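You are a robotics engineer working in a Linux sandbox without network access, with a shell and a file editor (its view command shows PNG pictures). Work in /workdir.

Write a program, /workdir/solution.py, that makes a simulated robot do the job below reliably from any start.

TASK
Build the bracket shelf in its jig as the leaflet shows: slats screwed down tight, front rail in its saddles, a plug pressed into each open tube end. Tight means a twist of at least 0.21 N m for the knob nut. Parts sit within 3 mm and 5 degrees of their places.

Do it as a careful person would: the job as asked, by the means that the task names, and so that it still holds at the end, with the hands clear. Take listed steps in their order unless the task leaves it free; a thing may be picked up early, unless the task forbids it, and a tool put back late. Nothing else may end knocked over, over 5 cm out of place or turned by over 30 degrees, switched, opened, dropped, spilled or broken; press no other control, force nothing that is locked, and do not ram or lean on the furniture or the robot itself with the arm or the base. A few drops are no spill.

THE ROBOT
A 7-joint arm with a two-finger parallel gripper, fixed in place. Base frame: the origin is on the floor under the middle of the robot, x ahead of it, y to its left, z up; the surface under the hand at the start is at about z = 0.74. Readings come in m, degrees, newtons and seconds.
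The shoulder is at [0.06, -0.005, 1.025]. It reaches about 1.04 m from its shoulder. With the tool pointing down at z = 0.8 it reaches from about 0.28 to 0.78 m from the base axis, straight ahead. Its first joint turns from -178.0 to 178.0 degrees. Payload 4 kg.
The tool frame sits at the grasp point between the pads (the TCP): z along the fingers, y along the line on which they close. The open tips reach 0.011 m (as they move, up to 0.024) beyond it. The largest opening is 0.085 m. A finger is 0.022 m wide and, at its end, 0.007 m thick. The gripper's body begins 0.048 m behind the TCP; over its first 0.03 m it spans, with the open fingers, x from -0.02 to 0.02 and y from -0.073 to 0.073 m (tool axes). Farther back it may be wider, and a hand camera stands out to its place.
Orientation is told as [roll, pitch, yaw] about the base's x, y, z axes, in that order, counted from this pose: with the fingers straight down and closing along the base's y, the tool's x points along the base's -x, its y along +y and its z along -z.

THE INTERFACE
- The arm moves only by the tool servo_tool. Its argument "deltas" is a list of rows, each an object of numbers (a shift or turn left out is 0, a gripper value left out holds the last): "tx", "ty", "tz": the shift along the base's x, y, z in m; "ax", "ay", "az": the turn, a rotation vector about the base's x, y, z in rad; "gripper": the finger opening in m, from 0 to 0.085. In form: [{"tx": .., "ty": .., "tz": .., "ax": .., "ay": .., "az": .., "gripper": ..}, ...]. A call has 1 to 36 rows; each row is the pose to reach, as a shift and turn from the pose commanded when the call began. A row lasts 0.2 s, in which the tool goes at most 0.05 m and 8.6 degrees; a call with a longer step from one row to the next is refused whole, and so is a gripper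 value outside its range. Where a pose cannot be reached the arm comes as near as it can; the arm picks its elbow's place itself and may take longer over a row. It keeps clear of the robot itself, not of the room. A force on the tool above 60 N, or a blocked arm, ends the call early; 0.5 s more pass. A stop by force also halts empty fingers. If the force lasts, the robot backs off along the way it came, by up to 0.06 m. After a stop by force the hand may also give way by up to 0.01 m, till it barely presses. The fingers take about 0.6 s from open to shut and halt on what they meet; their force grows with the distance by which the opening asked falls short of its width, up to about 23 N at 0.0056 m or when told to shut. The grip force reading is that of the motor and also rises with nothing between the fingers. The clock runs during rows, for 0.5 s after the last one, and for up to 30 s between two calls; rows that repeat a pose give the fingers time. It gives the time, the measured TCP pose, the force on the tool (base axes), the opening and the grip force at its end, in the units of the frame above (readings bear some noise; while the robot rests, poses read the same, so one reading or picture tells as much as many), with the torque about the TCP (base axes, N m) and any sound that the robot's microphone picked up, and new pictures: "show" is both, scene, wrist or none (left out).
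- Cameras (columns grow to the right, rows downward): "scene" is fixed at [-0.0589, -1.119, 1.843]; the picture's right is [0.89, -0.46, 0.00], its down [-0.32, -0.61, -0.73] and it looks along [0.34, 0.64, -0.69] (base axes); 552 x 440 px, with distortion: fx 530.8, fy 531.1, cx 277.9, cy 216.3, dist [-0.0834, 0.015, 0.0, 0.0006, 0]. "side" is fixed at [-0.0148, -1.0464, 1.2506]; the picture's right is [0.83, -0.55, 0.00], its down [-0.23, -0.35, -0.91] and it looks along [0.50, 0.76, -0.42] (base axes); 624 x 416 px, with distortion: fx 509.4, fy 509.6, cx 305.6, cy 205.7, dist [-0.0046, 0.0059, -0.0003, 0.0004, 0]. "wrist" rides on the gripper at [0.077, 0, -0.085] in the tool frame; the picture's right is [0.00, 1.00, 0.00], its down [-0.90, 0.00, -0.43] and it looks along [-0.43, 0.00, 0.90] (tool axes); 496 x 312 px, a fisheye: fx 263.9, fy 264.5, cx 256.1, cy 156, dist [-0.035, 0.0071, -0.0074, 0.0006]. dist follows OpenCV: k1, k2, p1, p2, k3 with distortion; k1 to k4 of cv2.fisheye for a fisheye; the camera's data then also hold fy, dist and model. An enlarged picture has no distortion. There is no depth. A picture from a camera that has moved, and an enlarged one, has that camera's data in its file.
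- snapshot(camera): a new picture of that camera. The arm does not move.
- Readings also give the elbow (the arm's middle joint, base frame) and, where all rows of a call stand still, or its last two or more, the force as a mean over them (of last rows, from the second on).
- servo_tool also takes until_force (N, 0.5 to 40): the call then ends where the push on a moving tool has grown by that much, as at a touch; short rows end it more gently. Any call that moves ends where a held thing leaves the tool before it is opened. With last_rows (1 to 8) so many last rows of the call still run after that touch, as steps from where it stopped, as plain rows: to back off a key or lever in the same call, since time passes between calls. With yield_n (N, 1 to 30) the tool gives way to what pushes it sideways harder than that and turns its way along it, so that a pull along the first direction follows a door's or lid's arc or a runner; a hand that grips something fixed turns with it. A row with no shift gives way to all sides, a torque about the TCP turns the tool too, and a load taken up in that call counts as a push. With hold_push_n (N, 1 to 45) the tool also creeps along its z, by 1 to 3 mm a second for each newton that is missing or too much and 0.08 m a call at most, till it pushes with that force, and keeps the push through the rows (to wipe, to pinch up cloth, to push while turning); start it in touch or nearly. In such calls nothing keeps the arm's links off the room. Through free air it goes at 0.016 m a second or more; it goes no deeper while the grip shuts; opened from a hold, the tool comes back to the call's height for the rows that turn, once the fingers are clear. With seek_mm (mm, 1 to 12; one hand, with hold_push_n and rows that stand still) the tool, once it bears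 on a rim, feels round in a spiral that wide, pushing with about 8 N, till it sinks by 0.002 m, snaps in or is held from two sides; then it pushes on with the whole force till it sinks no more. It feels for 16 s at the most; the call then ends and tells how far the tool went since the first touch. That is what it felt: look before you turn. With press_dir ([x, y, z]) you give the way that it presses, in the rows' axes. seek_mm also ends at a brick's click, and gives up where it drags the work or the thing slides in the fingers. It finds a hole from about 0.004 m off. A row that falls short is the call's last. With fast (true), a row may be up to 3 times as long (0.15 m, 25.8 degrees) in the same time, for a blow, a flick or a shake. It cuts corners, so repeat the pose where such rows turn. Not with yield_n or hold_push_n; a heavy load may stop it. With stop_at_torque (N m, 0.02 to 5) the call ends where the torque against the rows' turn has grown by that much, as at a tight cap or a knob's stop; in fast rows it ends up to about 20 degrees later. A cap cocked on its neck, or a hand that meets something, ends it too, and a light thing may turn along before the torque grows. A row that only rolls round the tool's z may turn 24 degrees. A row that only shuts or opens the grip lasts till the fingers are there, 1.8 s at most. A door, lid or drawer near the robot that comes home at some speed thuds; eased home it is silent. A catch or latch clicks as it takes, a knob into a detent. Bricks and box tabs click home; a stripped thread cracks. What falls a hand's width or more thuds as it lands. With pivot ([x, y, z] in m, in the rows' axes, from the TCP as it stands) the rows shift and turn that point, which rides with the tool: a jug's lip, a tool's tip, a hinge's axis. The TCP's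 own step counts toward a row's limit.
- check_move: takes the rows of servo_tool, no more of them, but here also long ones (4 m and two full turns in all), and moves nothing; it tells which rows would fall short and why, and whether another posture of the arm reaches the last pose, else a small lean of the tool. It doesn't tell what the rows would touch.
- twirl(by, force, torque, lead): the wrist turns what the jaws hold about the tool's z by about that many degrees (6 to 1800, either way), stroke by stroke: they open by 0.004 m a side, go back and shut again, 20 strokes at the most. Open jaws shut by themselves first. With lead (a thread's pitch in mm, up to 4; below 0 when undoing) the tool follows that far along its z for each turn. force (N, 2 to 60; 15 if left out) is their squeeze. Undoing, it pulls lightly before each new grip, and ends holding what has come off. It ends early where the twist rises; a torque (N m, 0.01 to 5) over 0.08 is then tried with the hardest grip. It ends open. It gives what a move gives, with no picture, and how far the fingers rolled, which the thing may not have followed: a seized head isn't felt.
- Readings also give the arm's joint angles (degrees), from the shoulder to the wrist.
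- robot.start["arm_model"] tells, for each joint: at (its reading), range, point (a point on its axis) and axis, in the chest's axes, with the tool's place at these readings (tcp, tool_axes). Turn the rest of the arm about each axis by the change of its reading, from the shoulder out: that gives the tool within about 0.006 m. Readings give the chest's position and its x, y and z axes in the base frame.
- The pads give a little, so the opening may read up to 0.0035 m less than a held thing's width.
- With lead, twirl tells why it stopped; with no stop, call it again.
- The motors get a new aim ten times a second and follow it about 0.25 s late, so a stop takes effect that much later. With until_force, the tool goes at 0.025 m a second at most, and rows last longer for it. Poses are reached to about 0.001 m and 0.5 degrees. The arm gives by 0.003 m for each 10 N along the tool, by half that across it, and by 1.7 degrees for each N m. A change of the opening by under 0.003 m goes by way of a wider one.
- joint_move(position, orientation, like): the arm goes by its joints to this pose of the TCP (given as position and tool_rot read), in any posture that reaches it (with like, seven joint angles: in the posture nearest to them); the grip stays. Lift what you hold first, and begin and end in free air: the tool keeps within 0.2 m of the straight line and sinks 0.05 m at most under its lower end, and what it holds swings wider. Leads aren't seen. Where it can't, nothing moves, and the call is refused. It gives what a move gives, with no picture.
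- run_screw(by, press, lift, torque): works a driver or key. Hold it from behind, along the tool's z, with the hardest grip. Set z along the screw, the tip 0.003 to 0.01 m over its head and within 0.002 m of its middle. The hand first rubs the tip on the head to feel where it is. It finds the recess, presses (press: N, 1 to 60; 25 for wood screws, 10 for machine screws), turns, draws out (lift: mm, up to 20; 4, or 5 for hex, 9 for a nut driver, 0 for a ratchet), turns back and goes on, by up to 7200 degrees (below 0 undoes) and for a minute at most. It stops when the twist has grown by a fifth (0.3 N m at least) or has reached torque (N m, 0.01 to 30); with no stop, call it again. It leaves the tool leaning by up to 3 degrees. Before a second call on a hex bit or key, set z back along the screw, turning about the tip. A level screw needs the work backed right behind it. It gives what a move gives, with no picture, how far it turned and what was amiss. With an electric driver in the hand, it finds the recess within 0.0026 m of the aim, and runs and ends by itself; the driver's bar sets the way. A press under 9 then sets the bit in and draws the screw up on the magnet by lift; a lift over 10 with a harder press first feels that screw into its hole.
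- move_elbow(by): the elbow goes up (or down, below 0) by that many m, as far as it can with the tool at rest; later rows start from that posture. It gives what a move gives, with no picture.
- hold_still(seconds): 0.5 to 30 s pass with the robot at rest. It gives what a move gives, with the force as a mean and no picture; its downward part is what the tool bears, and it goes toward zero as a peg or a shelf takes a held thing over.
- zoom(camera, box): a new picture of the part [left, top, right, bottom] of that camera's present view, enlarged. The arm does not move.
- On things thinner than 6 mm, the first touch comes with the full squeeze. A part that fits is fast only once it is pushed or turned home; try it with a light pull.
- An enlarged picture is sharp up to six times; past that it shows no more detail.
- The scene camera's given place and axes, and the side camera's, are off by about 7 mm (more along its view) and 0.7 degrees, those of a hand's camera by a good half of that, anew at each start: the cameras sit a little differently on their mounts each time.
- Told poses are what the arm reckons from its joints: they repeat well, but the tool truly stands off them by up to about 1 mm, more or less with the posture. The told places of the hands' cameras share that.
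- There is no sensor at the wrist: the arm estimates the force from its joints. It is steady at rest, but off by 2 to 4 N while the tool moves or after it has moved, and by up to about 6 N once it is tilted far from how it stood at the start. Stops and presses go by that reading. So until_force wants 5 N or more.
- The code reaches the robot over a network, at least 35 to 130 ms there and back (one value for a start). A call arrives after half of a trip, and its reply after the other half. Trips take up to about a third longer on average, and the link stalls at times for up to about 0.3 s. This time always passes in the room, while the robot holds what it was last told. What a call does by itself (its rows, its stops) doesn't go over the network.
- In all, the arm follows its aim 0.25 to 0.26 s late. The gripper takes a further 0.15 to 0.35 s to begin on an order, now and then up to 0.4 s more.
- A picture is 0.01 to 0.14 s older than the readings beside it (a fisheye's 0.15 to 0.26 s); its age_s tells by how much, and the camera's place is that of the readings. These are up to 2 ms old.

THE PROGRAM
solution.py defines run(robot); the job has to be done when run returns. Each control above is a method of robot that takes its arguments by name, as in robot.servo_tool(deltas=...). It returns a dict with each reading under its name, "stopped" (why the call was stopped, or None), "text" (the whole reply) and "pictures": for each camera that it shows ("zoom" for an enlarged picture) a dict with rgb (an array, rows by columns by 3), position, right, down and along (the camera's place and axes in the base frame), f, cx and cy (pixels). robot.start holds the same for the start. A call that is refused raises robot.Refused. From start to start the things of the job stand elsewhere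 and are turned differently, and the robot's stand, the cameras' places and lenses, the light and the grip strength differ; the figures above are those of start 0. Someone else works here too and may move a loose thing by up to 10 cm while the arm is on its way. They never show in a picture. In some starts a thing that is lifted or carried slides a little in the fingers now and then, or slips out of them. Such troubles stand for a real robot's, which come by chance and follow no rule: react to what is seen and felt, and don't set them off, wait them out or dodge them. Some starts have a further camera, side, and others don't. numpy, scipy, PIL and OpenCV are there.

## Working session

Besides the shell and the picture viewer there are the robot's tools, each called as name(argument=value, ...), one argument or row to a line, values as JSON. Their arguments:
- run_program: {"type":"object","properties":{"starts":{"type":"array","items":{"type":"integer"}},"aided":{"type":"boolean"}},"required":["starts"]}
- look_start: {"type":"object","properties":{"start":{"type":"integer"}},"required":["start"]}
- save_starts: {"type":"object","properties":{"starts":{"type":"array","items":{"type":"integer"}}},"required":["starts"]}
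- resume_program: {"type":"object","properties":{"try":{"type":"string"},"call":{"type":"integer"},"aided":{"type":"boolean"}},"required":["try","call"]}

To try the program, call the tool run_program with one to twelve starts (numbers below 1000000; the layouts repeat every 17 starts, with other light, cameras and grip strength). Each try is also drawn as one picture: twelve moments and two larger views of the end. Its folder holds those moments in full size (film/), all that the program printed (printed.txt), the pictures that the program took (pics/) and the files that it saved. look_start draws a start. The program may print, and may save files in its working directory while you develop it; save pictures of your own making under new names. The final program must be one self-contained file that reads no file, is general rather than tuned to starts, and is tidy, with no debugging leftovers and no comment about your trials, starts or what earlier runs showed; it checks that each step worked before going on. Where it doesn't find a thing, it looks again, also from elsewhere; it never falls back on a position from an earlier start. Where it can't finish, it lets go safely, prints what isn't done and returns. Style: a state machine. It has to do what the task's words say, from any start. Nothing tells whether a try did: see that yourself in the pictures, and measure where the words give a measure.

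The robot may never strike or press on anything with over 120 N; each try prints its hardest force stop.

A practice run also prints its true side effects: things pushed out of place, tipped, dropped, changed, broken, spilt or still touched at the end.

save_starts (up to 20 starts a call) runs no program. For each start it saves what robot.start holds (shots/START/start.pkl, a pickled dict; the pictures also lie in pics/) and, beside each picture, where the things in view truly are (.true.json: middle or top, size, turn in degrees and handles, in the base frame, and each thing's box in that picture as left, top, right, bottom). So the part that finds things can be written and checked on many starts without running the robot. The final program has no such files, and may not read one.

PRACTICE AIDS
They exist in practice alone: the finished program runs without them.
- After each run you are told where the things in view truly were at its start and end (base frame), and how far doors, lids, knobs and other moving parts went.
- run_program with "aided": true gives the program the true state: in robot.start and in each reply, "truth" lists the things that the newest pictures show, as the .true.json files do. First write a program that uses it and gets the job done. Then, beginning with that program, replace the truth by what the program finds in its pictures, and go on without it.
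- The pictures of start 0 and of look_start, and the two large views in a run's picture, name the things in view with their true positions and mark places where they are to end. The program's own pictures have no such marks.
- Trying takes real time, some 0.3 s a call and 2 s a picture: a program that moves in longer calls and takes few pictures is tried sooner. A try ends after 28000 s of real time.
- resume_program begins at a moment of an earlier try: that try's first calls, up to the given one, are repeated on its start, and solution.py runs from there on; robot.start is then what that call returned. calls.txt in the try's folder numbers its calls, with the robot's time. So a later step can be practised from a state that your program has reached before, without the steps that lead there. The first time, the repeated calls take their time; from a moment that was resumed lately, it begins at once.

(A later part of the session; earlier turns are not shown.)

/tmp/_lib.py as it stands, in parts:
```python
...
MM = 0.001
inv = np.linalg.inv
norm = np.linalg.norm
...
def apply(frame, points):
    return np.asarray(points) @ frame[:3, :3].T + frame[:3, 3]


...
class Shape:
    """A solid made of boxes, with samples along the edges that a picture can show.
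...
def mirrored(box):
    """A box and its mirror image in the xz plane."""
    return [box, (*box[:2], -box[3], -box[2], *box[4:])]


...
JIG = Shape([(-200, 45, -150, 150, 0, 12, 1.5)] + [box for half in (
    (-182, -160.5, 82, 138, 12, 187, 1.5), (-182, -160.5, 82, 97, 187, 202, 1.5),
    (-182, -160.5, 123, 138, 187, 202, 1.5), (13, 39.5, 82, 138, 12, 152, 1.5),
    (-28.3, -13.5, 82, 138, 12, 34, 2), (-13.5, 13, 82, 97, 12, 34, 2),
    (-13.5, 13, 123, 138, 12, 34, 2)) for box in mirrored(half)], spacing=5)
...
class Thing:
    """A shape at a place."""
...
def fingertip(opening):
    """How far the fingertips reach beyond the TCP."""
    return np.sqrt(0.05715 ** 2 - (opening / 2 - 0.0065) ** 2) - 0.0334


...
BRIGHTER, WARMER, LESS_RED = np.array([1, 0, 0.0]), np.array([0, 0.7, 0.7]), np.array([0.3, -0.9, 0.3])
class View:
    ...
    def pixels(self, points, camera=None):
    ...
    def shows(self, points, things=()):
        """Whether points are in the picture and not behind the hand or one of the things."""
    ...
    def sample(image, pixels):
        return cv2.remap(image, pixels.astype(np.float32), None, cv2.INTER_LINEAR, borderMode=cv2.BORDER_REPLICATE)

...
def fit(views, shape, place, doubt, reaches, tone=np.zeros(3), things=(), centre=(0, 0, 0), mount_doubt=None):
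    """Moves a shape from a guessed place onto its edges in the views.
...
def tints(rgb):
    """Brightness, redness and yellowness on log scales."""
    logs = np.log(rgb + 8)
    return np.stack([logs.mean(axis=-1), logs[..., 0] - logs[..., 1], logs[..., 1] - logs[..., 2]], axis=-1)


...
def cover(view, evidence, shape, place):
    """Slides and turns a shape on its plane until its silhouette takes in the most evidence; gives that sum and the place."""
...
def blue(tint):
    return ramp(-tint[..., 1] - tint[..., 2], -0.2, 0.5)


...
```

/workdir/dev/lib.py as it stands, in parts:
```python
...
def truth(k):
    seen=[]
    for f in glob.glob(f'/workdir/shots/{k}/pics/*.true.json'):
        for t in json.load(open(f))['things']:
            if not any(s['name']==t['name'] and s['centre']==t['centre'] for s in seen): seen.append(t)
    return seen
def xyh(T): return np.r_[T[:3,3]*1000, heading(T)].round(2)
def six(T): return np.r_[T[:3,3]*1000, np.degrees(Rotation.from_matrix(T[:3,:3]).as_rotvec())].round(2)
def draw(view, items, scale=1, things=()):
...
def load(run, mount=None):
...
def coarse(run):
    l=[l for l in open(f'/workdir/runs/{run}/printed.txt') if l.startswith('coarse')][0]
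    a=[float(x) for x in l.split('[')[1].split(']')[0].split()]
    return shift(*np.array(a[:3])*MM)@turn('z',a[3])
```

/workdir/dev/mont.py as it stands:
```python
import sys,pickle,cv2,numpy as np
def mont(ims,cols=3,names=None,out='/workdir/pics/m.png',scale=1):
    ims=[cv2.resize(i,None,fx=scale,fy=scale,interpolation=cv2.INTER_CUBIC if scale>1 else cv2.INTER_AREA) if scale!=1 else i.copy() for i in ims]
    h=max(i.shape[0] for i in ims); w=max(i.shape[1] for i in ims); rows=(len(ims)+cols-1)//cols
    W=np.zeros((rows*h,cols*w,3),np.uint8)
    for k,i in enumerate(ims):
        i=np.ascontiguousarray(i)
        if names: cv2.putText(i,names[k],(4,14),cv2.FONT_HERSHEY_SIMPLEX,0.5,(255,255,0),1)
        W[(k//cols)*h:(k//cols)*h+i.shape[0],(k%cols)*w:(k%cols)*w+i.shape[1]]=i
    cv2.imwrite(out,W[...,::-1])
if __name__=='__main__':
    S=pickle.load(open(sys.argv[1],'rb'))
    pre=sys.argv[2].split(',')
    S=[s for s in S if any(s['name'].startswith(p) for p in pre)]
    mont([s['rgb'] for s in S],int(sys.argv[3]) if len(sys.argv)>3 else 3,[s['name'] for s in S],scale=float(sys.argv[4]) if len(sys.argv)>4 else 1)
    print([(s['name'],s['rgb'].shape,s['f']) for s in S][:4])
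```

run_program(
  starts=[19,20,22,24,26,28,29,32,33,35],
)

```text
start 19: the program ran to its end; ended at 32 s after 25 calls; force stops 0; side effects: none; picture: runs/015_start19/film.png
truly, at the start (base frame, m): shelf bracket middle [0.127, -0.634, 0.752], turned 135.0 degrees; shelf bracket middle [-0.008, -0.657, 0.752], turned -52.0 degrees; pine slat middle [0.416, -0.188, 0.747], turned -39.0 degrees; pine slat middle [0.55, -0.169, 0.747], turned -46.0 degrees; front rail middle [0.604, -0.084, 0.752], turned -44.0 degrees; knob nut middle [0.128, -0.343, 0.75], turned 138.0 degrees; knob nut middle [0.036, -0.435, 0.75], turned 53.0 degrees; knob nut middle [0.119, -0.284, 0.75], turned 131.0 degrees; knob nut middle [0.069, -0.729, 0.75], turned -127.0 degrees; tube plug middle [0.611, 0.062, 0.758], turned -135.0 degrees; tube plug middle [0.571, 0.023, 0.758], turned -135.0 degrees; tube plug middle [0.653, 0.02, 0.758], turned -135.0 degrees; tube plug middle [0.614, -0.02, 0.758], turned -135.0 degrees; tube plug middle [0.696, -0.023, 0.758], turned -135.0 degrees; tube plug middle [0.656, -0.062, 0.758], turned -135.0 degrees
truly, at the end (base frame, m): shelf bracket middle [0.127, -0.634, 0.752], turned 135.0 degrees; shelf bracket middle [-0.008, -0.657, 0.752], turned -52.0 degrees; pine slat middle [0.416, -0.188, 0.747], turned -39.0 degrees; pine slat middle [0.55, -0.169, 0.747], turned -46.0 degrees; front rail middle [0.604, -0.084, 0.752], turned -44.0 degrees; knob nut middle [0.128, -0.343, 0.75], turned 138.0 degrees; knob nut middle [0.036, -0.435, 0.75], turned 53.0 degrees; knob nut middle [0.119, -0.284, 0.75], turned 131.0 degrees; knob nut middle [0.069, -0.729, 0.75], turned -127.0 degrees; tube plug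 middle [0.611, 0.062, 0.758], turned -135.0 degrees; tube plug middle [0.571, 0.023, 0.758], turned -135.0 degrees; tube plug middle [0.653, 0.02, 0.758], turned -135.0 degrees; tube plug middle [0.614, -0.02, 0.758], turned -135.0 degrees; tube plug middle [0.696, -0.023, 0.758], turned -135.0 degrees; tube plug middle [0.656, -0.062, 0.758], turned -135.0 degrees
coarse [ 387.17 -432.    740.    -45.  ]
True 3.8; True 11.2; True 14.8; True 17.1; True 21.4; True 24.9; True 27.6; True 31.4;

start 20: the program ran to its end; ended at 41 s after 27 calls; force stops 0; side effects: none; picture: runs/015_start20/film.png
truly, at the start (base frame, m): shelf bracket middle [0.242, -0.547, 0.752], turned 134.0 degrees; shelf bracket middle [0.105, -0.592, 0.752], turned 28.0 degrees; pine slat middle [0.577, -0.14, 0.747], turned -48.0 degrees; pine slat middle [0.65, -0.09, 0.747], turned -47.0 degrees; front rail middle [0.798, -0.07, 0.752], turned -47.0 degrees; knob nut middle [0.18, -0.36, 0.75], turned -120.0 degrees; knob nut middle [0.161, -0.531, 0.75], turned -120.0 degrees; knob nut middle [0.256, -0.261, 0.75], turned -88.0 degrees; knob nut middle [0.156, -0.613, 0.75], turned -122.0 degrees; tube plug middle [0.752, 0.133, 0.758], turned -135.0 degrees; tube plug middle [0.713, 0.093, 0.758], turned -135.0 degrees; tube plug middle [0.795, 0.09, 0.758], turned -135.0 degrees; tube plug middle [0.755, 0.051, 0.758], turned -135.0 degrees; tube plug middle [0.837, 0.048, 0.758], turned -135.0 degrees; tube plug middle [0.798, 0.008, 0.758], turned -135.0 degrees
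truly, at the end (base frame, m): shelf bracket middle [0.242, -0.547, 0.752], turned 134.0 degrees; shelf bracket middle [0.105, -0.592, 0.752], turned 28.0 degrees; pine slat middle [0.577, -0.14, 0.747], turned -48.0 degrees; pine slat middle [0.65, -0.09, 0.747], turned -47.0 degrees; front rail middle [0.798, -0.07, 0.752], turned -47.0 degrees; knob nut middle [0.18, -0.36, 0.75], turned -120.0 degrees; knob nut middle [0.161, -0.531, 0.75], turned -120.0 degrees; knob nut middle [0.256, -0.261, 0.75], turned -88.0 degrees; knob nut middle [0.156, -0.613, 0.75], turned -122.0 degrees; tube plug middle [0.752, 0.133, 0.758], turned -135.0 degrees; tube plug middle [0.713, 0.093, 0.758], turned -135.0 degrees; tube plug middle [0.795, 0.09, 0.758], turned -135.0 degrees; tube plug middle [0.755, 0.051, 0.758], turned -135.0 degrees; tube plug middle [0.837, 0.048, 0.758], turned -135.0 degrees; tube plug middle [0.798, 0.008, 0.758], turned -135.0 degrees
coarse [ 523.41 -361.79  740.    -45.  ]
True 4.4; True 15.9; True 18.8; True 23.2; True 27.1; True 30.6; True 33.7; True 40.7;

start 22: the program ran to its end; ended at 41 s after 27 calls; force stops 0; side effects: none; picture: runs/015_start22/film.png
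truly, at the start (base frame, m): shelf bracket middle [0.48, -0.255, 0.752], turned -175.0 degrees; shelf bracket middle [0.452, -0.386, 0.752], turned 70.0 degrees; pine slat middle [0.415, 0.273, 0.747], turned -1.0 degrees; pine slat middle [0.376, 0.362, 0.747], turned 1.0 degrees; front rail middle [0.463, 0.455, 0.752], turned 3.0 degrees; knob nut middle [0.243, -0.075, 0.75], turned 68.0 degrees; knob nut middle [0.468, -0.247, 0.75], turned -81.0 degrees; knob nut middle [0.387, -0.258, 0.75], turned -93.0 degrees; knob nut middle [0.27, -0.233, 0.75], turned 101.0 degrees; tube plug middle [0.338, 0.576, 0.758], turned -90.0 degrees; tube plug middle [0.338, 0.52, 0.758], turned -90.0 degrees; tube plug middle [0.398, 0.576, 0.758], turned -90.0 degrees; tube plug middle [0.398, 0.52, 0.758], turned -90.0 degrees; tube plug middle [0.458, 0.576, 0.758], turned -90.0 degrees; tube plug middle [0.458, 0.52, 0.758], turned -90.0 degrees
truly, at the end (base frame, m): shelf bracket middle [0.48, -0.255, 0.752], turned -175.0 degrees; shelf bracket middle [0.452, -0.386, 0.752], turned 70.0 degrees; pine slat middle [0.415, 0.273, 0.747], turned -1.0 degrees; pine slat middle [0.376, 0.362, 0.747], turned 1.0 degrees; front rail middle [0.463, 0.455, 0.752], turned 3.0 degrees; knob nut middle [0.243, -0.075, 0.75], turned 68.0 degrees; knob nut middle [0.468, -0.247, 0.75], turned -81.0 degrees; knob nut middle [0.387, -0.258, 0.75], turned -93.0 degrees; knob nut middle [0.27, -0.233, 0.75], turned 101.0 degrees; tube plug middle [0.338, 0.576, 0.758], turned -90.0 degrees; tube plug middle [0.338, 0.52, 0.758], turned -90.0 degrees; tube plug middle [0.398, 0.576, 0.758], turned -90.0 degrees; tube plug middle [0.398, 0.52, 0.758], turned -90.0 degrees; tube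 plug middle [0.458, 0.576, 0.758], turned -90.0 degrees; tube plug middle [0.458, 0.52, 0.758], turned -90.0 degrees
coarse [514.07  72.89 740.     0.72]
True 4.3; True 15.5; True 18.8; True 23.5; True 26.9; True 30.6; True 33.8; True 41.4;

start 24: the program ran to its end; ended at 34 s after 25 calls; force stops 0; side effects: none; picture: runs/015_start24/film.png
truly, at the start (base frame, m): shelf bracket middle [0.104, -0.647, 0.752], turned 133.0 degrees; shelf bracket middle [0.057, -0.71, 0.752], turned -48.0 degrees; pine slat middle [0.468, -0.244, 0.747], turned 139.0 degrees; pine slat middle [0.533, -0.177, 0.747], turned -40.0 degrees; front rail middle [0.64, -0.174, 0.752], turned -45.0 degrees; knob nut middle [0.06, -0.455, 0.75], turned -70.0 degrees; knob nut middle [0.128, -0.372, 0.75], turned 69.0 degrees; knob nut middle [0.056, -0.641, 0.75], turned -108.0 degrees; knob nut middle [0.079, -0.706, 0.75], turned -160.0 degrees; tube plug middle [0.646, 0.027, 0.758], turned -135.0 degrees; tube plug middle [0.607, -0.013, 0.758], turned -135.0 degrees; tube plug middle [0.689, -0.016, 0.758], turned -135.0 degrees; tube plug middle [0.649, -0.055, 0.758], turned -135.0 degrees; tube plug middle [0.731, -0.058, 0.758], turned -135.0 degrees; tube plug middle [0.692, -0.098, 0.758], turned -135.0 degrees
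truly, at the end (base frame, m): shelf bracket middle [0.104, -0.647, 0.752], turned 133.0 degrees; shelf bracket middle [0.057, -0.71, 0.752], turned -48.0 degrees; pine slat middle [0.468, -0.244, 0.747], turned 139.0 degrees; pine slat middle [0.533, -0.177, 0.747], turned -40.0 degrees; front rail middle [0.64, -0.174, 0.752], turned -45.0 degrees; knob nut middle [0.06, -0.455, 0.75], turned -70.0 degrees; knob nut middle [0.128, -0.372, 0.75], turned 69.0 degrees; knob nut middle [0.056, -0.641, 0.75], turned -108.0 degrees; knob nut middle [0.079, -0.706, 0.75], turned -160.0 degrees; tube plug middle [0.646, 0.027, 0.758], turned -135.0 degrees; tube plug middle [0.607, -0.013, 0.758], turned -135.0 degrees; tube plug middle [0.689, -0.016, 0.758], turned -135.0 degrees; tube plug middle [0.649, -0.055, 0.758], turned -135.0 degrees; tube plug middle [0.731, -0.058, 0.758], turned -135.0 degrees; tube plug middle [0.692, -0.098, 0.758], turned -135.0 degrees
coarse [ 380.14 -483.47  740.    -45.72]
True 4.1; True 11.7; True 14.2; True 18.2; True 22.7; True 26.9; True 30.1; True 34.1;

start 26: the program ran to its end; ended at 42 s after 27 calls; force stops 0; side effects: none; picture: runs/015_start26/film.png
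truly, at the start (base frame, m): shelf bracket middle [0.139, -0.629, 0.752], turned 125.0 degrees; shelf bracket middle [0.039, -0.649, 0.752], turned 124.0 degrees; pine slat middle [0.497, -0.217, 0.747], turned -41.0 degrees; pine slat middle [0.596, -0.2, 0.747], turned -45.0 degrees; front rail middle [0.692, -0.131, 0.752], turned -35.0 degrees; knob nut middle [0.275, -0.539, 0.75], turned 46.0 degrees; knob nut middle [0.154, -0.657, 0.75], turned -116.0 degrees; knob nut middle [0.082, -0.551, 0.75], turned -137.0 degrees; knob nut middle [0.173, -0.34, 0.75], turned 32.0 degrees; tube plug middle [0.682, 0.062, 0.758], turned -135.0 degrees; tube plug middle [0.642, 0.022, 0.758], turned -135.0 degrees; tube plug middle [0.724, 0.02, 0.758], turned -135.0 degrees; tube plug middle [0.684, -0.02, 0.758], turned -135.0 degrees; tube plug middle [0.766, -0.023, 0.758], turned -135.0 degrees; tube plug middle [0.727, -0.062, 0.758], turned -135.0 degrees
truly, at the end (base frame, m): shelf bracket middle [0.139, -0.629, 0.752], turned 125.0 degrees; shelf bracket middle [0.039, -0.649, 0.752], turned 124.0 degrees; pine slat middle [0.497, -0.217, 0.747], turned -41.0 degrees; pine slat middle [0.596, -0.2, 0.747], turned -45.0 degrees; front rail middle [0.692, -0.131, 0.752], turned -35.0 degrees; knob nut middle [0.275, -0.539, 0.75], turned 46.0 degrees; knob nut middle [0.154, -0.657, 0.75], turned -116.0 degrees; knob nut middle [0.082, -0.551, 0.75], turned -137.0 degrees; knob nut middle [0.173, -0.34, 0.75], turned 32.0 degrees; tube plug middle [0.682, 0.062, 0.758], turned -135.0 degrees; tube plug middle [0.642, 0.022, 0.758], turned -135.0 degrees; tube plug middle [0.724, 0.02, 0.758], turned -135.0 degrees; tube plug middle [0.684, -0.02, 0.758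], turned -135.0 degrees; tube plug middle [0.766, -0.023, 0.758], turned -135.0 degrees; tube plug middle [0.727, -0.062, 0.758], turned -135.0 degrees
coarse [ 426.   -417.17  740.    -45.  ]
True 7.4; True 14.7; True 18.5; True 22.4; True 26.3; True 30.1; True 33.0; True 41.3;

start 28: the program ran to its end; ended at 41 s after 27 calls; force stops 0; side effects: none; picture: runs/015_start28/film.png
truly, at the start (base frame, m): shelf bracket middle [0.486, -0.286, 0.752], turned 168.0 degrees; shelf bracket middle [0.415, -0.382, 0.752], turned -6.0 degrees; pine slat middle [0.463, 0.265, 0.747], turned 3.0 degrees; pine slat middle [0.408, 0.353, 0.747], turned -1.0 degrees; front rail middle [0.525, 0.415, 0.752], turned 0.0 degrees; knob nut middle [0.44, -0.119, 0.75], turned -13.0 degrees; knob nut middle [0.503, -0.284, 0.75], turned -114.0 degrees; knob nut middle [0.602, -0.068, 0.75], turned -64.0 degrees; knob nut middle [0.414, -0.265, 0.75], turned -53.0 degrees; tube plug middle [0.338, 0.576, 0.758], turned -90.0 degrees; tube plug middle [0.338, 0.52, 0.758], turned -90.0 degrees; tube plug middle [0.398, 0.576, 0.758], turned -90.0 degrees; tube plug middle [0.398, 0.52, 0.758], turned -90.0 degrees; tube plug middle [0.458, 0.576, 0.758], turned -90.0 degrees; tube plug middle [0.458, 0.52, 0.758], turned -90.0 degrees
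truly, at the end (base frame, m): shelf bracket middle [0.486, -0.286, 0.752], turned 168.0 degrees; shelf bracket middle [0.415, -0.382, 0.752], turned -6.0 degrees; pine slat middle [0.463, 0.265, 0.747], turned 3.0 degrees; pine slat middle [0.408, 0.353, 0.747], turned -1.0 degrees; front rail middle [0.525, 0.415, 0.752], turned 0.0 degrees; knob nut middle [0.44, -0.119, 0.75], turned -13.0 degrees; knob nut middle [0.503, -0.284, 0.75], turned -114.0 degrees; knob nut middle [0.602, -0.068, 0.75], turned -64.0 degrees; knob nut middle [0.414, -0.265, 0.75], turned -53.0 degrees; tube plug middle [0.338, 0.576, 0.758], turned -90.0 degrees; tube plug middle [0.338, 0.52, 0.758], turned -90.0 degrees; tube plug middle [0.398, 0.576, 0.758], turned -90.0 degrees; tube plug middle [0.398, 0.52, 0.758], turned -90.0 degrees; tube plug middle [0.458, 0.576, 0.758], turned -90.0 degrees; tube plug middle [0.458, 0.52, 0.758], turned -90.0 degrees
coarse [504.  68. 740.   0.]
True 4.1; True 15.0; True 18.3; True 23.1; True 26.3; True 30.2; True 33.1; True 40.8;

start 29: the program ran to its end; ended at 32 s after 25 calls; force stops 0; side effects: none; picture: runs/015_start29/film.png
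truly, at the start (base frame, m): shelf bracket middle [0.088, -0.613, 0.752], turned 124.0 degrees; shelf bracket middle [-0.022, -0.634, 0.752], turned -45.0 degrees; pine slat middle [0.411, -0.196, 0.747], turned -47.0 degrees; pine slat middle [0.488, -0.108, 0.747], turned -45.0 degrees; front rail middle [0.568, -0.085, 0.752], turned -47.0 degrees; knob nut middle [0.147, -0.316, 0.75], turned -36.0 degrees; knob nut middle [0.05, -0.381, 0.75], turned -151.0 degrees; knob nut middle [0.041, -0.574, 0.75], turned -165.0 degrees; knob nut middle [0.054, -0.672, 0.75], turned -110.0 degrees; tube plug middle [0.611, 0.062, 0.758], turned -135.0 degrees; tube plug middle [0.571, 0.023, 0.758], turned -135.0 degrees; tube plug middle [0.653, 0.02, 0.758], turned -135.0 degrees; tube plug middle [0.614, -0.02, 0.758], turned -135.0 degrees; tube plug middle [0.696, -0.023, 0.758], turned -135.0 degrees; tube plug middle [0.656, -0.062, 0.758], turned -135.0 degrees
truly, at the end (base frame, m): shelf bracket middle [0.088, -0.613, 0.752], turned 124.0 degrees; shelf bracket middle [-0.022, -0.634, 0.752], turned -45.0 degrees; pine slat middle [0.411, -0.196, 0.747], turned -47.0 degrees; pine slat middle [0.488, -0.108, 0.747], turned -45.0 degrees; front rail middle [0.568, -0.085, 0.752], turned -47.0 degrees; knob nut middle [0.147, -0.316, 0.75], turned -36.0 degrees; knob nut middle [0.05, -0.381, 0.75], turned -151.0 degrees; knob nut middle [0.041, -0.574, 0.75], turned -165.0 degrees; knob nut middle [0.054, -0.672, 0.75], turned -110.0 degrees; tube plug middle [0.611, 0.062, 0.758], turned -135.0 degrees; tube plug middle [0.571, 0.023, 0.758], turned -135.0 degrees; tube plug middle [0.653, 0.02, 0.758], turned -135.0 degrees; tube plug middle [0.614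, -0.02, 0.758], turned -135.0 degrees; tube plug middle [0.696, -0.023, 0.758], turned -135.0 degrees; tube plug middle [0.656, -0.062, 0.758], turned -135.0 degrees
coarse [ 370.88 -415.45  740.    -44.28]
True 4.4; True 11.8; True 14.2; True 16.8; True 21.3; True 25.0; True 28.0; True 31.9;

start 32: the program ran to its end; ended at 41 s after 27 calls; force stops 0; side effects: none; picture: runs/015_start32/film.png
truly, at the start (base frame, m): shelf bracket middle [0.528, -0.28, 0.752], turned 179.0 degrees; shelf bracket middle [0.487, -0.375, 0.752], turned 0.0 degrees; pine slat middle [0.518, 0.248, 0.747], turned 1.0 degrees; pine slat middle [0.472, 0.335, 0.747], turned 4.0 degrees; front rail middle [0.494, 0.436, 0.752], turned -10.0 degrees; knob nut middle [0.443, -0.122, 0.75], turned -97.0 degrees; knob nut middle [0.671, -0.046, 0.75], turned 14.0 degrees; knob nut middle [0.315, -0.004, 0.75], turned -33.0 degrees; knob nut middle [0.528, -0.36, 0.75], turned -57.0 degrees; tube plug middle [0.388, 0.576, 0.758], turned -90.0 degrees; tube plug middle [0.388, 0.52, 0.758], turned -90.0 degrees; tube plug middle [0.448, 0.576, 0.758], turned -90.0 degrees; tube plug middle [0.448, 0.52, 0.758], turned -90.0 degrees; tube plug middle [0.508, 0.576, 0.758], turned -90.0 degrees; tube plug middle [0.508, 0.52, 0.758], turned -90.0 degrees
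truly, at the end (base frame, m): shelf bracket middle [0.528, -0.28, 0.752], turned 179.0 degrees; shelf bracket middle [0.487, -0.375, 0.752], turned 0.0 degrees; pine slat middle [0.518, 0.248, 0.747], turned 1.0 degrees; pine slat middle [0.472, 0.335, 0.747], turned 4.0 degrees; front rail middle [0.494, 0.436, 0.752], turned -10.0 degrees; knob nut middle [0.443, -0.122, 0.75], turned -97.0 degrees; knob nut middle [0.671, -0.046, 0.75], turned 14.0 degrees; knob nut middle [0.315, -0.004, 0.75], turned -33.0 degrees; knob nut middle [0.528, -0.36, 0.75], turned -57.0 degrees; tube plug middle [0.388, 0.576, 0.758], turned -90.0 degrees; tube plug middle [0.388, 0.52, 0.758], turned -90.0 degrees; tube plug middle [0.448, 0.576, 0.758], turned -90.0 degrees; tube plug middle [0.448, 0.52, 0.758], turned -90.0 degrees; tube plug middle [0.508, 0.576, 0.758], turned -90.0 degrees; tube plug middle [0.508, 0.52, 0.758], turned -90.0 degrees
coarse [580.  72. 740.   0.]
True 3.8; True 15.1; True 18.3; True 22.9; True 26.4; True 30.0; True 33.4; True 40.6;

start 33: the program ran to its end; ended at 38 s after 26 calls; force stops 0; side effects: none; picture: runs/015_start33/film.png
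truly, at the start (base frame, m): shelf bracket middle [0.181, -0.644, 0.752], turned 129.0 degrees; shelf bracket middle [0.08, -0.678, 0.752], turned -45.0 degrees; pine slat middle [0.535, -0.241, 0.747], turned -45.0 degrees; pine slat middle [0.582, -0.157, 0.747], turned -51.0 degrees; front rail middle [0.651, -0.088, 0.752], turned -52.0 degrees; knob nut middle [0.307, -0.554, 0.75], turned -156.0 degrees; knob nut middle [0.211, -0.64, 0.75], turned -149.0 degrees; knob nut middle [0.132, -0.447, 0.75], turned -83.0 degrees; knob nut middle [0.144, -0.631, 0.75], turned -171.0 degrees; tube plug middle [0.717, 0.027, 0.758], turned -135.0 degrees; tube plug middle [0.677, -0.013, 0.758], turned -135.0 degrees; tube plug middle [0.759, -0.016, 0.758], turned -135.0 degrees; tube plug middle [0.72, -0.055, 0.758], turned -135.0 degrees; tube plug middle [0.802, -0.058, 0.758], turned -135.0 degrees; tube plug middle [0.762, -0.098, 0.758], turned -135.0 degrees
truly, at the end (base frame, m): shelf bracket middle [0.181, -0.644, 0.752], turned 129.0 degrees; shelf bracket middle [0.08, -0.678, 0.752], turned -45.0 degrees; pine slat middle [0.535, -0.241, 0.747], turned -45.0 degrees; pine slat middle [0.582, -0.157, 0.747], turned -51.0 degrees; front rail middle [0.651, -0.088, 0.752], turned -52.0 degrees; knob nut middle [0.307, -0.554, 0.75], turned -156.0 degrees; knob nut middle [0.211, -0.64, 0.75], turned -149.0 degrees; knob nut middle [0.132, -0.447, 0.75], turned -83.0 degrees; knob nut middle [0.144, -0.631, 0.75], turned -171.0 degrees; tube plug middle [0.717, 0.027, 0.758], turned -135.0 degrees; tube plug middle [0.677, -0.013, 0.758], turned -135.0 degrees; tube plug middle [0.759, -0.016, 0.758], turned -135.0 degrees; tube plug middle [0.72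, -0.055, 0.758], turned -135.0 degrees; tube plug middle [0.802, -0.058, 0.758], turned -135.0 degrees; tube plug middle [0.762, -0.098, 0.758], turned -135.0 degrees
coarse [ 460.24 -460.59  740.    -45.  ]
True 5.2; True 12.2; True 15.8; True 19.6; True 23.6; True 27.2; True 30.0; True 37.8;

start 35: the program ran to its end; ended at 52 s after 29 calls; force stops 0; side effects: none; picture: runs/015_start35/film.png
truly, at the start (base frame, m): shelf bracket middle [0.137, -0.613, 0.752], turned 132.0 degrees; shelf bracket middle [0.034, -0.641, 0.752], turned 124.0 degrees; pine slat middle [0.554, -0.256, 0.747], turned -51.0 degrees; pine slat middle [0.576, -0.135, 0.747], turned -46.0 degrees; front rail middle [0.674, -0.083, 0.752], turned -46.0 degrees; knob nut middle [0.22, -0.471, 0.75], turned 143.0 degrees; knob nut middle [0.376, -0.614, 0.75], turned -169.0 degrees; knob nut middle [0.136, -0.583, 0.75], turned -138.0 degrees; knob nut middle [0.137, -0.67, 0.75], turned -122.0 degrees; tube plug middle [0.682, 0.062, 0.758], turned -135.0 degrees; tube plug middle [0.642, 0.023, 0.758], turned -133.0 degrees; tube plug middle [0.724, 0.02, 0.758], turned -135.0 degrees; tube plug middle [0.684, -0.02, 0.758], turned -135.0 degrees; tube plug middle [0.766, -0.023, 0.758], turned -135.0 degrees; tube plug middle [0.727, -0.062, 0.758], turned -135.0 degrees
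truly, at the end (base frame, m): shelf bracket middle [0.137, -0.613, 0.752], turned 132.0 degrees; shelf bracket middle [0.034, -0.641, 0.752], turned 124.0 degrees; pine slat middle [0.554, -0.256, 0.747], turned -51.0 degrees; pine slat middle [0.576, -0.135, 0.747], turned -46.0 degrees; front rail middle [0.674, -0.083, 0.752], turned -46.0 degrees; knob nut middle [0.22, -0.471, 0.75], turned 143.0 degrees; knob nut middle [0.376, -0.614, 0.75], turned -169.0 degrees; knob nut middle [0.136, -0.583, 0.75], turned -138.0 degrees; knob nut middle [0.137, -0.67, 0.75], turned -122.0 degrees; tube plug middle [0.682, 0.062, 0.758], turned -135.0 degrees; tube plug middle [0.642, 0.023, 0.758], turned -133.0 degrees; tube plug middle [0.724, 0.02, 0.758], turned -135.0 degrees; tube plug middle [0.684, -0.02, 0.758], turned -135.0 degrees; tube plug middle [0.766, -0.023, 0.758], turned -135.0 degrees; tube plug middle [0.727, -0.062, 0.758], turned -135.0 degrees
coarse [ 446.78 -408.04  740.    -44.28]
True 19.2; True 27.1; True 29.5; True 32.1; True 35.9; True 40.0; True 42.9; True 51.3;
```

```bash
cd /workdir; cat > dev/t3.py <<'EOF'
exec(open('/workdir/dev/lib.py').read())
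runs=sorted(r.split('/')[-1] for r in glob.glob('/workdir/runs/015_*'))
CAL={}; ims=[]
for run in runs:
    V=load(run); J=coarse(run); t=time.time()
    J1=cover(V[0],blue(tints(V[0].rgb)),JIG,J)[1]
    J2,ag,M=fit(V,JIG,J1,(10,10,0.5,0,0,2),(15,10,6,4,2,1.5,1.5),WARMER,centre=(-0.08,0,0),mount_doubt=(4,4,5,0.5,0.5,0.5))
    print(run,xyh(J2),round(ag,2),six(M),round(time.time()-t,1),V[0].picture['f'])
    CAL[run]=(J2,M)
    xs,ys=np.arange(-0.34,0.3,0.0025),np.arange(-0.62,0.62,0.0025)
    g=np.stack(np.meshgrid(xs,ys,0.015,indexing='ij'),-1).reshape(-1,3); P=apply(J2,g)
    tot=np.zeros((len(xs),len(ys),3)); cnt=np.zeros((len(xs),len(ys),1))+1e-9
    for v in V:
        sh=v.shows(P,[Thing('j',JIG,J2)]).reshape(len(xs),len(ys),1)
        w=sh/ (norm(P[:,:2]-v.camera[:2,3],axis=1).reshape(sh.shape)+0.1)**6
        tot+=w*v.sample(v.rgb,v.pixels(P).reshape(len(xs),len(ys),2)); cnt+=w
    ims.append((tot/cnt).astype(np.uint8)[::-1,::-1])
pickle.dump(CAL,open('/workdir/dev/cal.pkl','wb'))
mont(ims,3,runs)
EOF
python3 dev/t3.py
```

```text
015_start19 [ 363.74 -439.81  740.34  -45.16] 0.77 [ 2.   -0.68  2.36 -0.13  0.26  0.31] 0.4 263.9
015_start20 [ 506.05 -367.68  739.98  -45.01] 0.75 [ 0.3   2.91 -3.39 -0.17 -0.3   0.17] 0.4 263.9
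015_start22 [518.19  47.96 739.77  -0.01] 0.77 [ 4.05 -0.08  3.57 -0.37  0.27  0.52] 0.4 263.9
015_start24 [ 399.92 -474.29  740.11  -45.  ] 0.76 [ 2.67  1.76 -0.38  0.15  0.36  0.24] 0.4 263.9
015_start26 [ 435.55 -438.54  739.98  -45.07] 0.71 [ 1.32  2.74  7.47  0.25  0.25 -0.3 ] 0.4 263.9
015_start28 [517.94  48.38 740.09   0.04] 0.74 [ 3.25 -2.6  -2.01 -0.43  0.26 -0.18] 0.4 263.9
015_start29 [ 365.49 -439.17  740.47  -45.04] 0.77 [ 0.9  -0.24 -0.82  0.2  -0.22  0.43] 0.4 263.9
015_start32 [568.61  48.55 739.95   0.06] 0.74 [-2.29 -1.06 -4.41  0.26  0.15  0.03] 0.4 263.9
015_start33 [ 470.85 -474.1   739.91  -45.08] 0.72 [ 1.42  2.82 -9.11 -0.07  0.13 -0.13] 0.4 263.9
015_start35 [ 432.75 -438.77  739.58  -45.25] 0.68 [-0.49 -0.67  3.53 -0.12 -0.43 -0.01] 0.4 263.9
```

View /workdir/pics/m.png

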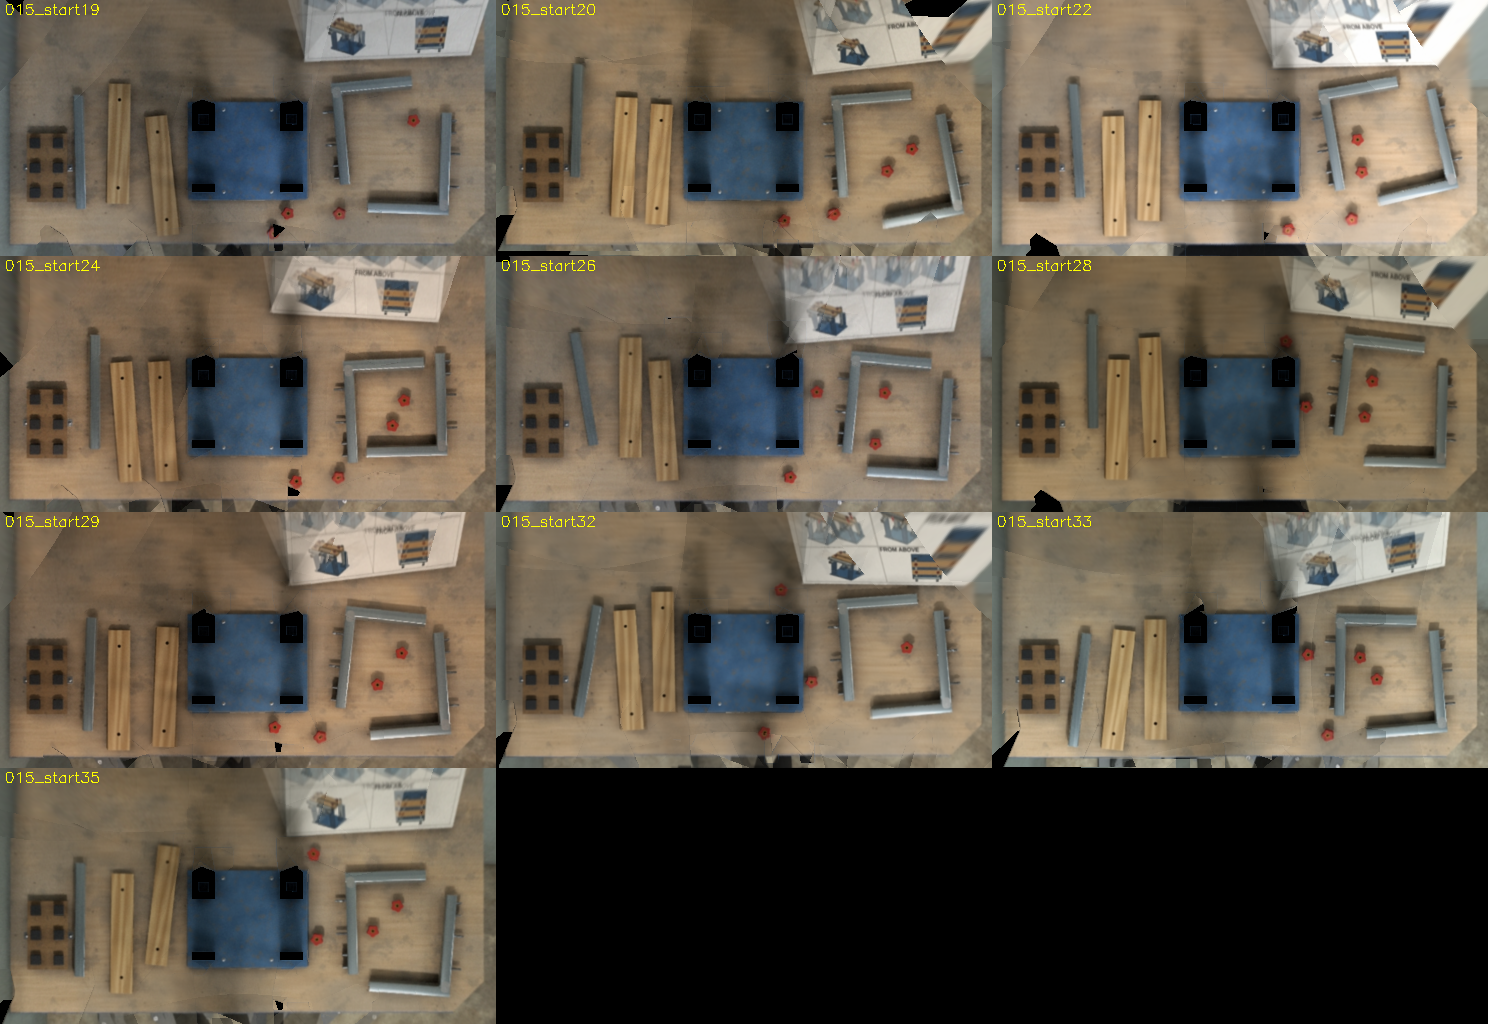

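```bash
cd /workdir; cat > dev/t4.py <<'EOF'
exec(open('/workdir/dev/lib.py').read())
CAL=pickle.load(open('/workdir/dev/cal.pkl','rb')); ims=[]
for run,(J,M) in CAL.items():
    V=load(run,M)
    xs,ys=np.arange(-0.315,0.3,0.0025),np.arange(-0.6,0.6,0.0025)
    g=np.stack(np.meshgrid(xs,ys,0.018,indexing='ij'),-1).reshape(-1,3); P=apply(J,g)
    tot=np.zeros((len(xs),len(ys),3)); cnt=np.zeros((len(xs),len(ys),1))+1e-9
    for v in V:
        sh=v.shows(P,[Thing('j',JIG,J)]).reshape(len(xs),len(ys),1)
        w=sh/ (norm(P[:,:2]-v.camera[:2,3],axis=1).reshape(sh.shape)+0.1)**6
        tot+=w*tints(v.sample(v.rgb,v.pixels(P).reshape(len(xs),len(ys),2))); cnt+=w
    T=tot/cnt; med=np.median(T.reshape(-1,3),0); T=T-med
    out=[run,med.round(2)]
    for t in truth(int(run.split('start')[1])):
        if t['name']=='shelf bracket' or t['name'] in [o[0] for o in out[2:]]: continue
        c=apply(inv(J),t['centre']); c[0]+=0.008*(t['name']=='knob nut'); i,j=int((c[0]+0.315)/0.0025+.5),int((c[1]+0.6)/0.0025+.5)
        out.append((t['name'],T[i,j].round(2)))
    print(*[o if i<2 else f'{o[0][-4:]}{o[1]}' for i,o in enumerate(out)])
    if len(ims)<12: ims+= [np.clip(128+s*x,0,255).astype(np.uint8)[::-1,::-1,None].repeat(3,2) for s,x in ((100,T[...,0]),(300,T[...,1]),(300,T[...,2]))]
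mont(ims,3)
EOF
python3 dev/t4.py
```

```text
015_start19 [4.63 0.09 0.13] slat[-0.07  0.09  0.17] rail[-0.11 -0.23 -0.17]  nut[-0.35  0.76  0.05] plug[-0.74 -0.14 -0.16]
015_start20 [4.75 0.14 0.22] slat[0.18 0.06 0.15] rail[-0.21 -0.22 -0.17]  nut[-0.19  0.55 -0.1 ] plug[-0.84 -0.17 -0.18]
015_start22 [4.96 0.11 0.15] slat[0.11 0.06 0.15] rail[-0.23 -0.2  -0.17]  nut[-0.32  0.74  0.03] plug[-0.88 -0.14 -0.18]
015_start24 [4.71 0.17 0.21] slat[-0.09  0.11  0.19] rail[-0.21 -0.2  -0.19]  nut[-0.27  0.7  -0.06] plug[-0.7  -0.12 -0.19]
015_start26 [4.71 0.11 0.15] slat[-0.04  0.08  0.18] rail[-0.15 -0.19 -0.19]  nut[-0.42  0.77  0.08] plug[-0.82 -0.12 -0.17]
015_start28 [4.64 0.14 0.25] slat[0.11 0.07 0.16] rail[-0.17 -0.21 -0.19]  nut[-0.5   0.81 -0.03] plug[-0.84 -0.14 -0.19]
015_start29 [4.65 0.18 0.22] slat[0.03 0.08 0.15] rail[-0.22 -0.2  -0.19]  nut[-0.24  0.78  0.01] plug[-0.89 -0.13 -0.2 ]
015_start32 [4.76 0.12 0.18] slat[-0.01  0.08  0.17] rail[-0.21 -0.21 -0.18]  nut[-0.32  0.71 -0.04] plug[-0.85 -0.14 -0.19]
015_start33 [4.82 0.08 0.17] slat[0.09 0.07 0.19] rail[-0.07 -0.2  -0.19]  nut[-0.47  0.87 -0.01] plug[-0.79 -0.14 -0.18]
015_start35 [4.69 0.11 0.2 ] slat[-0.09  0.11  0.19] rail[-0.19 -0.2  -0.19]  nut[-0.33  0.81 -0.05] plug[-0.82 -0.12 -0.18]
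```

View /workdir/pics/m.png

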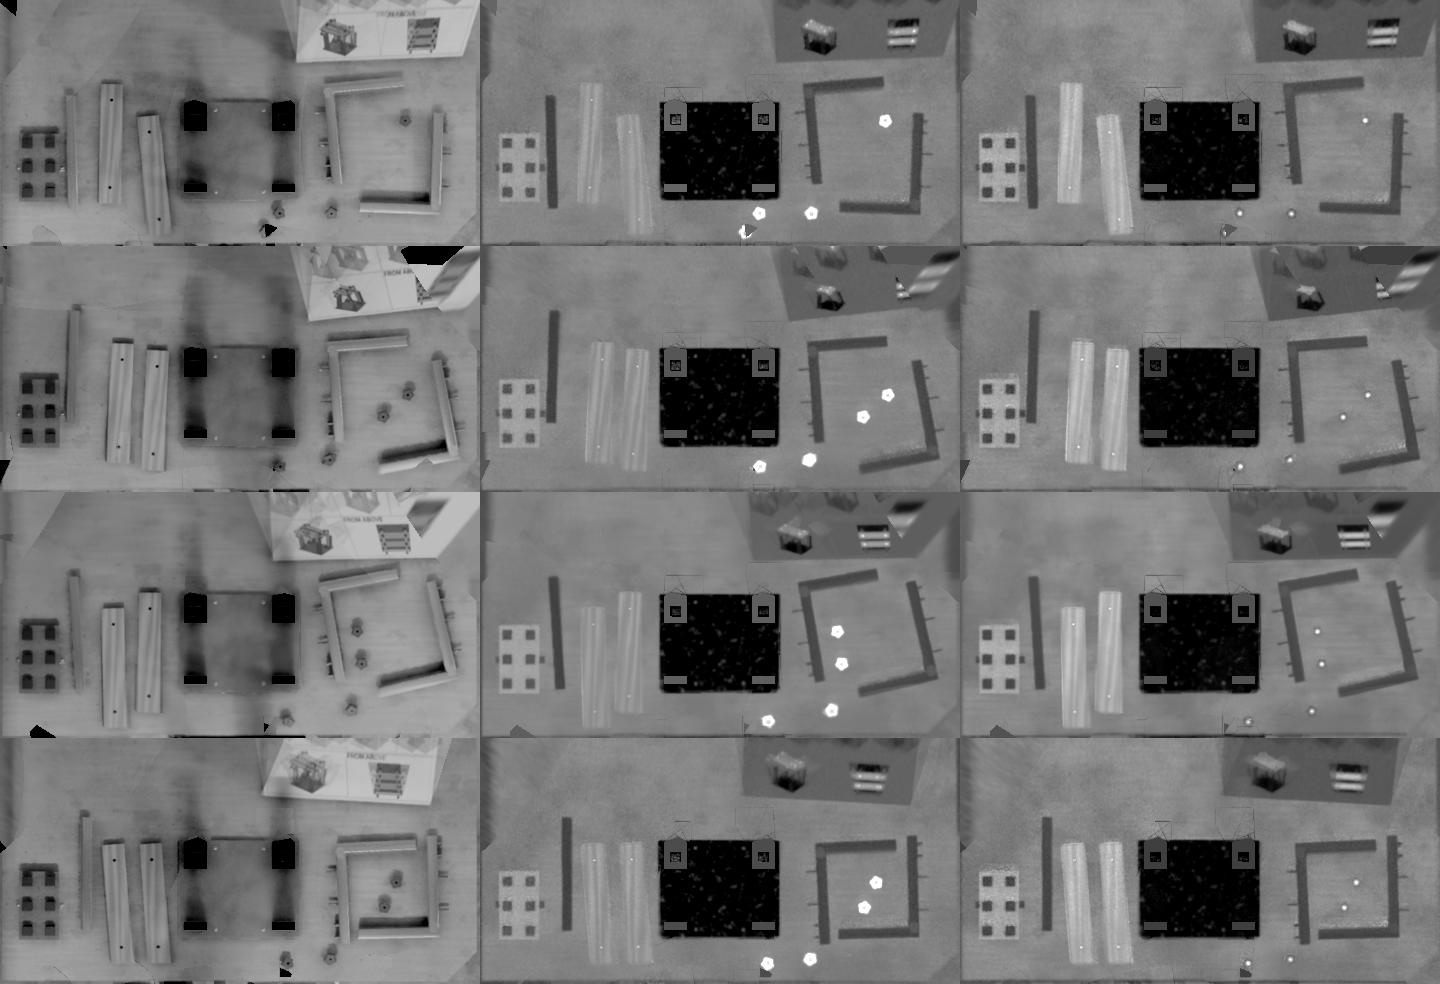

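```bash
cd /workdir; cat > dev/t5.py <<'EOF'
exec(open('/workdir/dev/lib.py').read())
CAL=pickle.load(open('/workdir/dev/cal.pkl','rb')); ims=[]
def pads(o):
    s,tip=o/2/MM,fingertip(o)/MM
    return Shape(mirrored((-11,11,s,s+7,tip-38,tip,0)),spacing=0.7)
for run in ('015_start22','015_start29'):
    J,M=CAL[run]; V=load(run,M); v=V[2]; v.hand=None
    v.picture=dict(v.picture); v.picture['rgb']=(255*(np.mean([u.picture['rgb'] for u in V],0)/255)**0.6).astype(np.uint8)
    im=draw(v,[(pads(v.opening),v.tool)],5)
    ims+=[im[950:1500,350:950],im[950:1500,1550:2150]]
mont(ims,2)
EOF
python3 dev/t5.py
```

```text
(no output)
```

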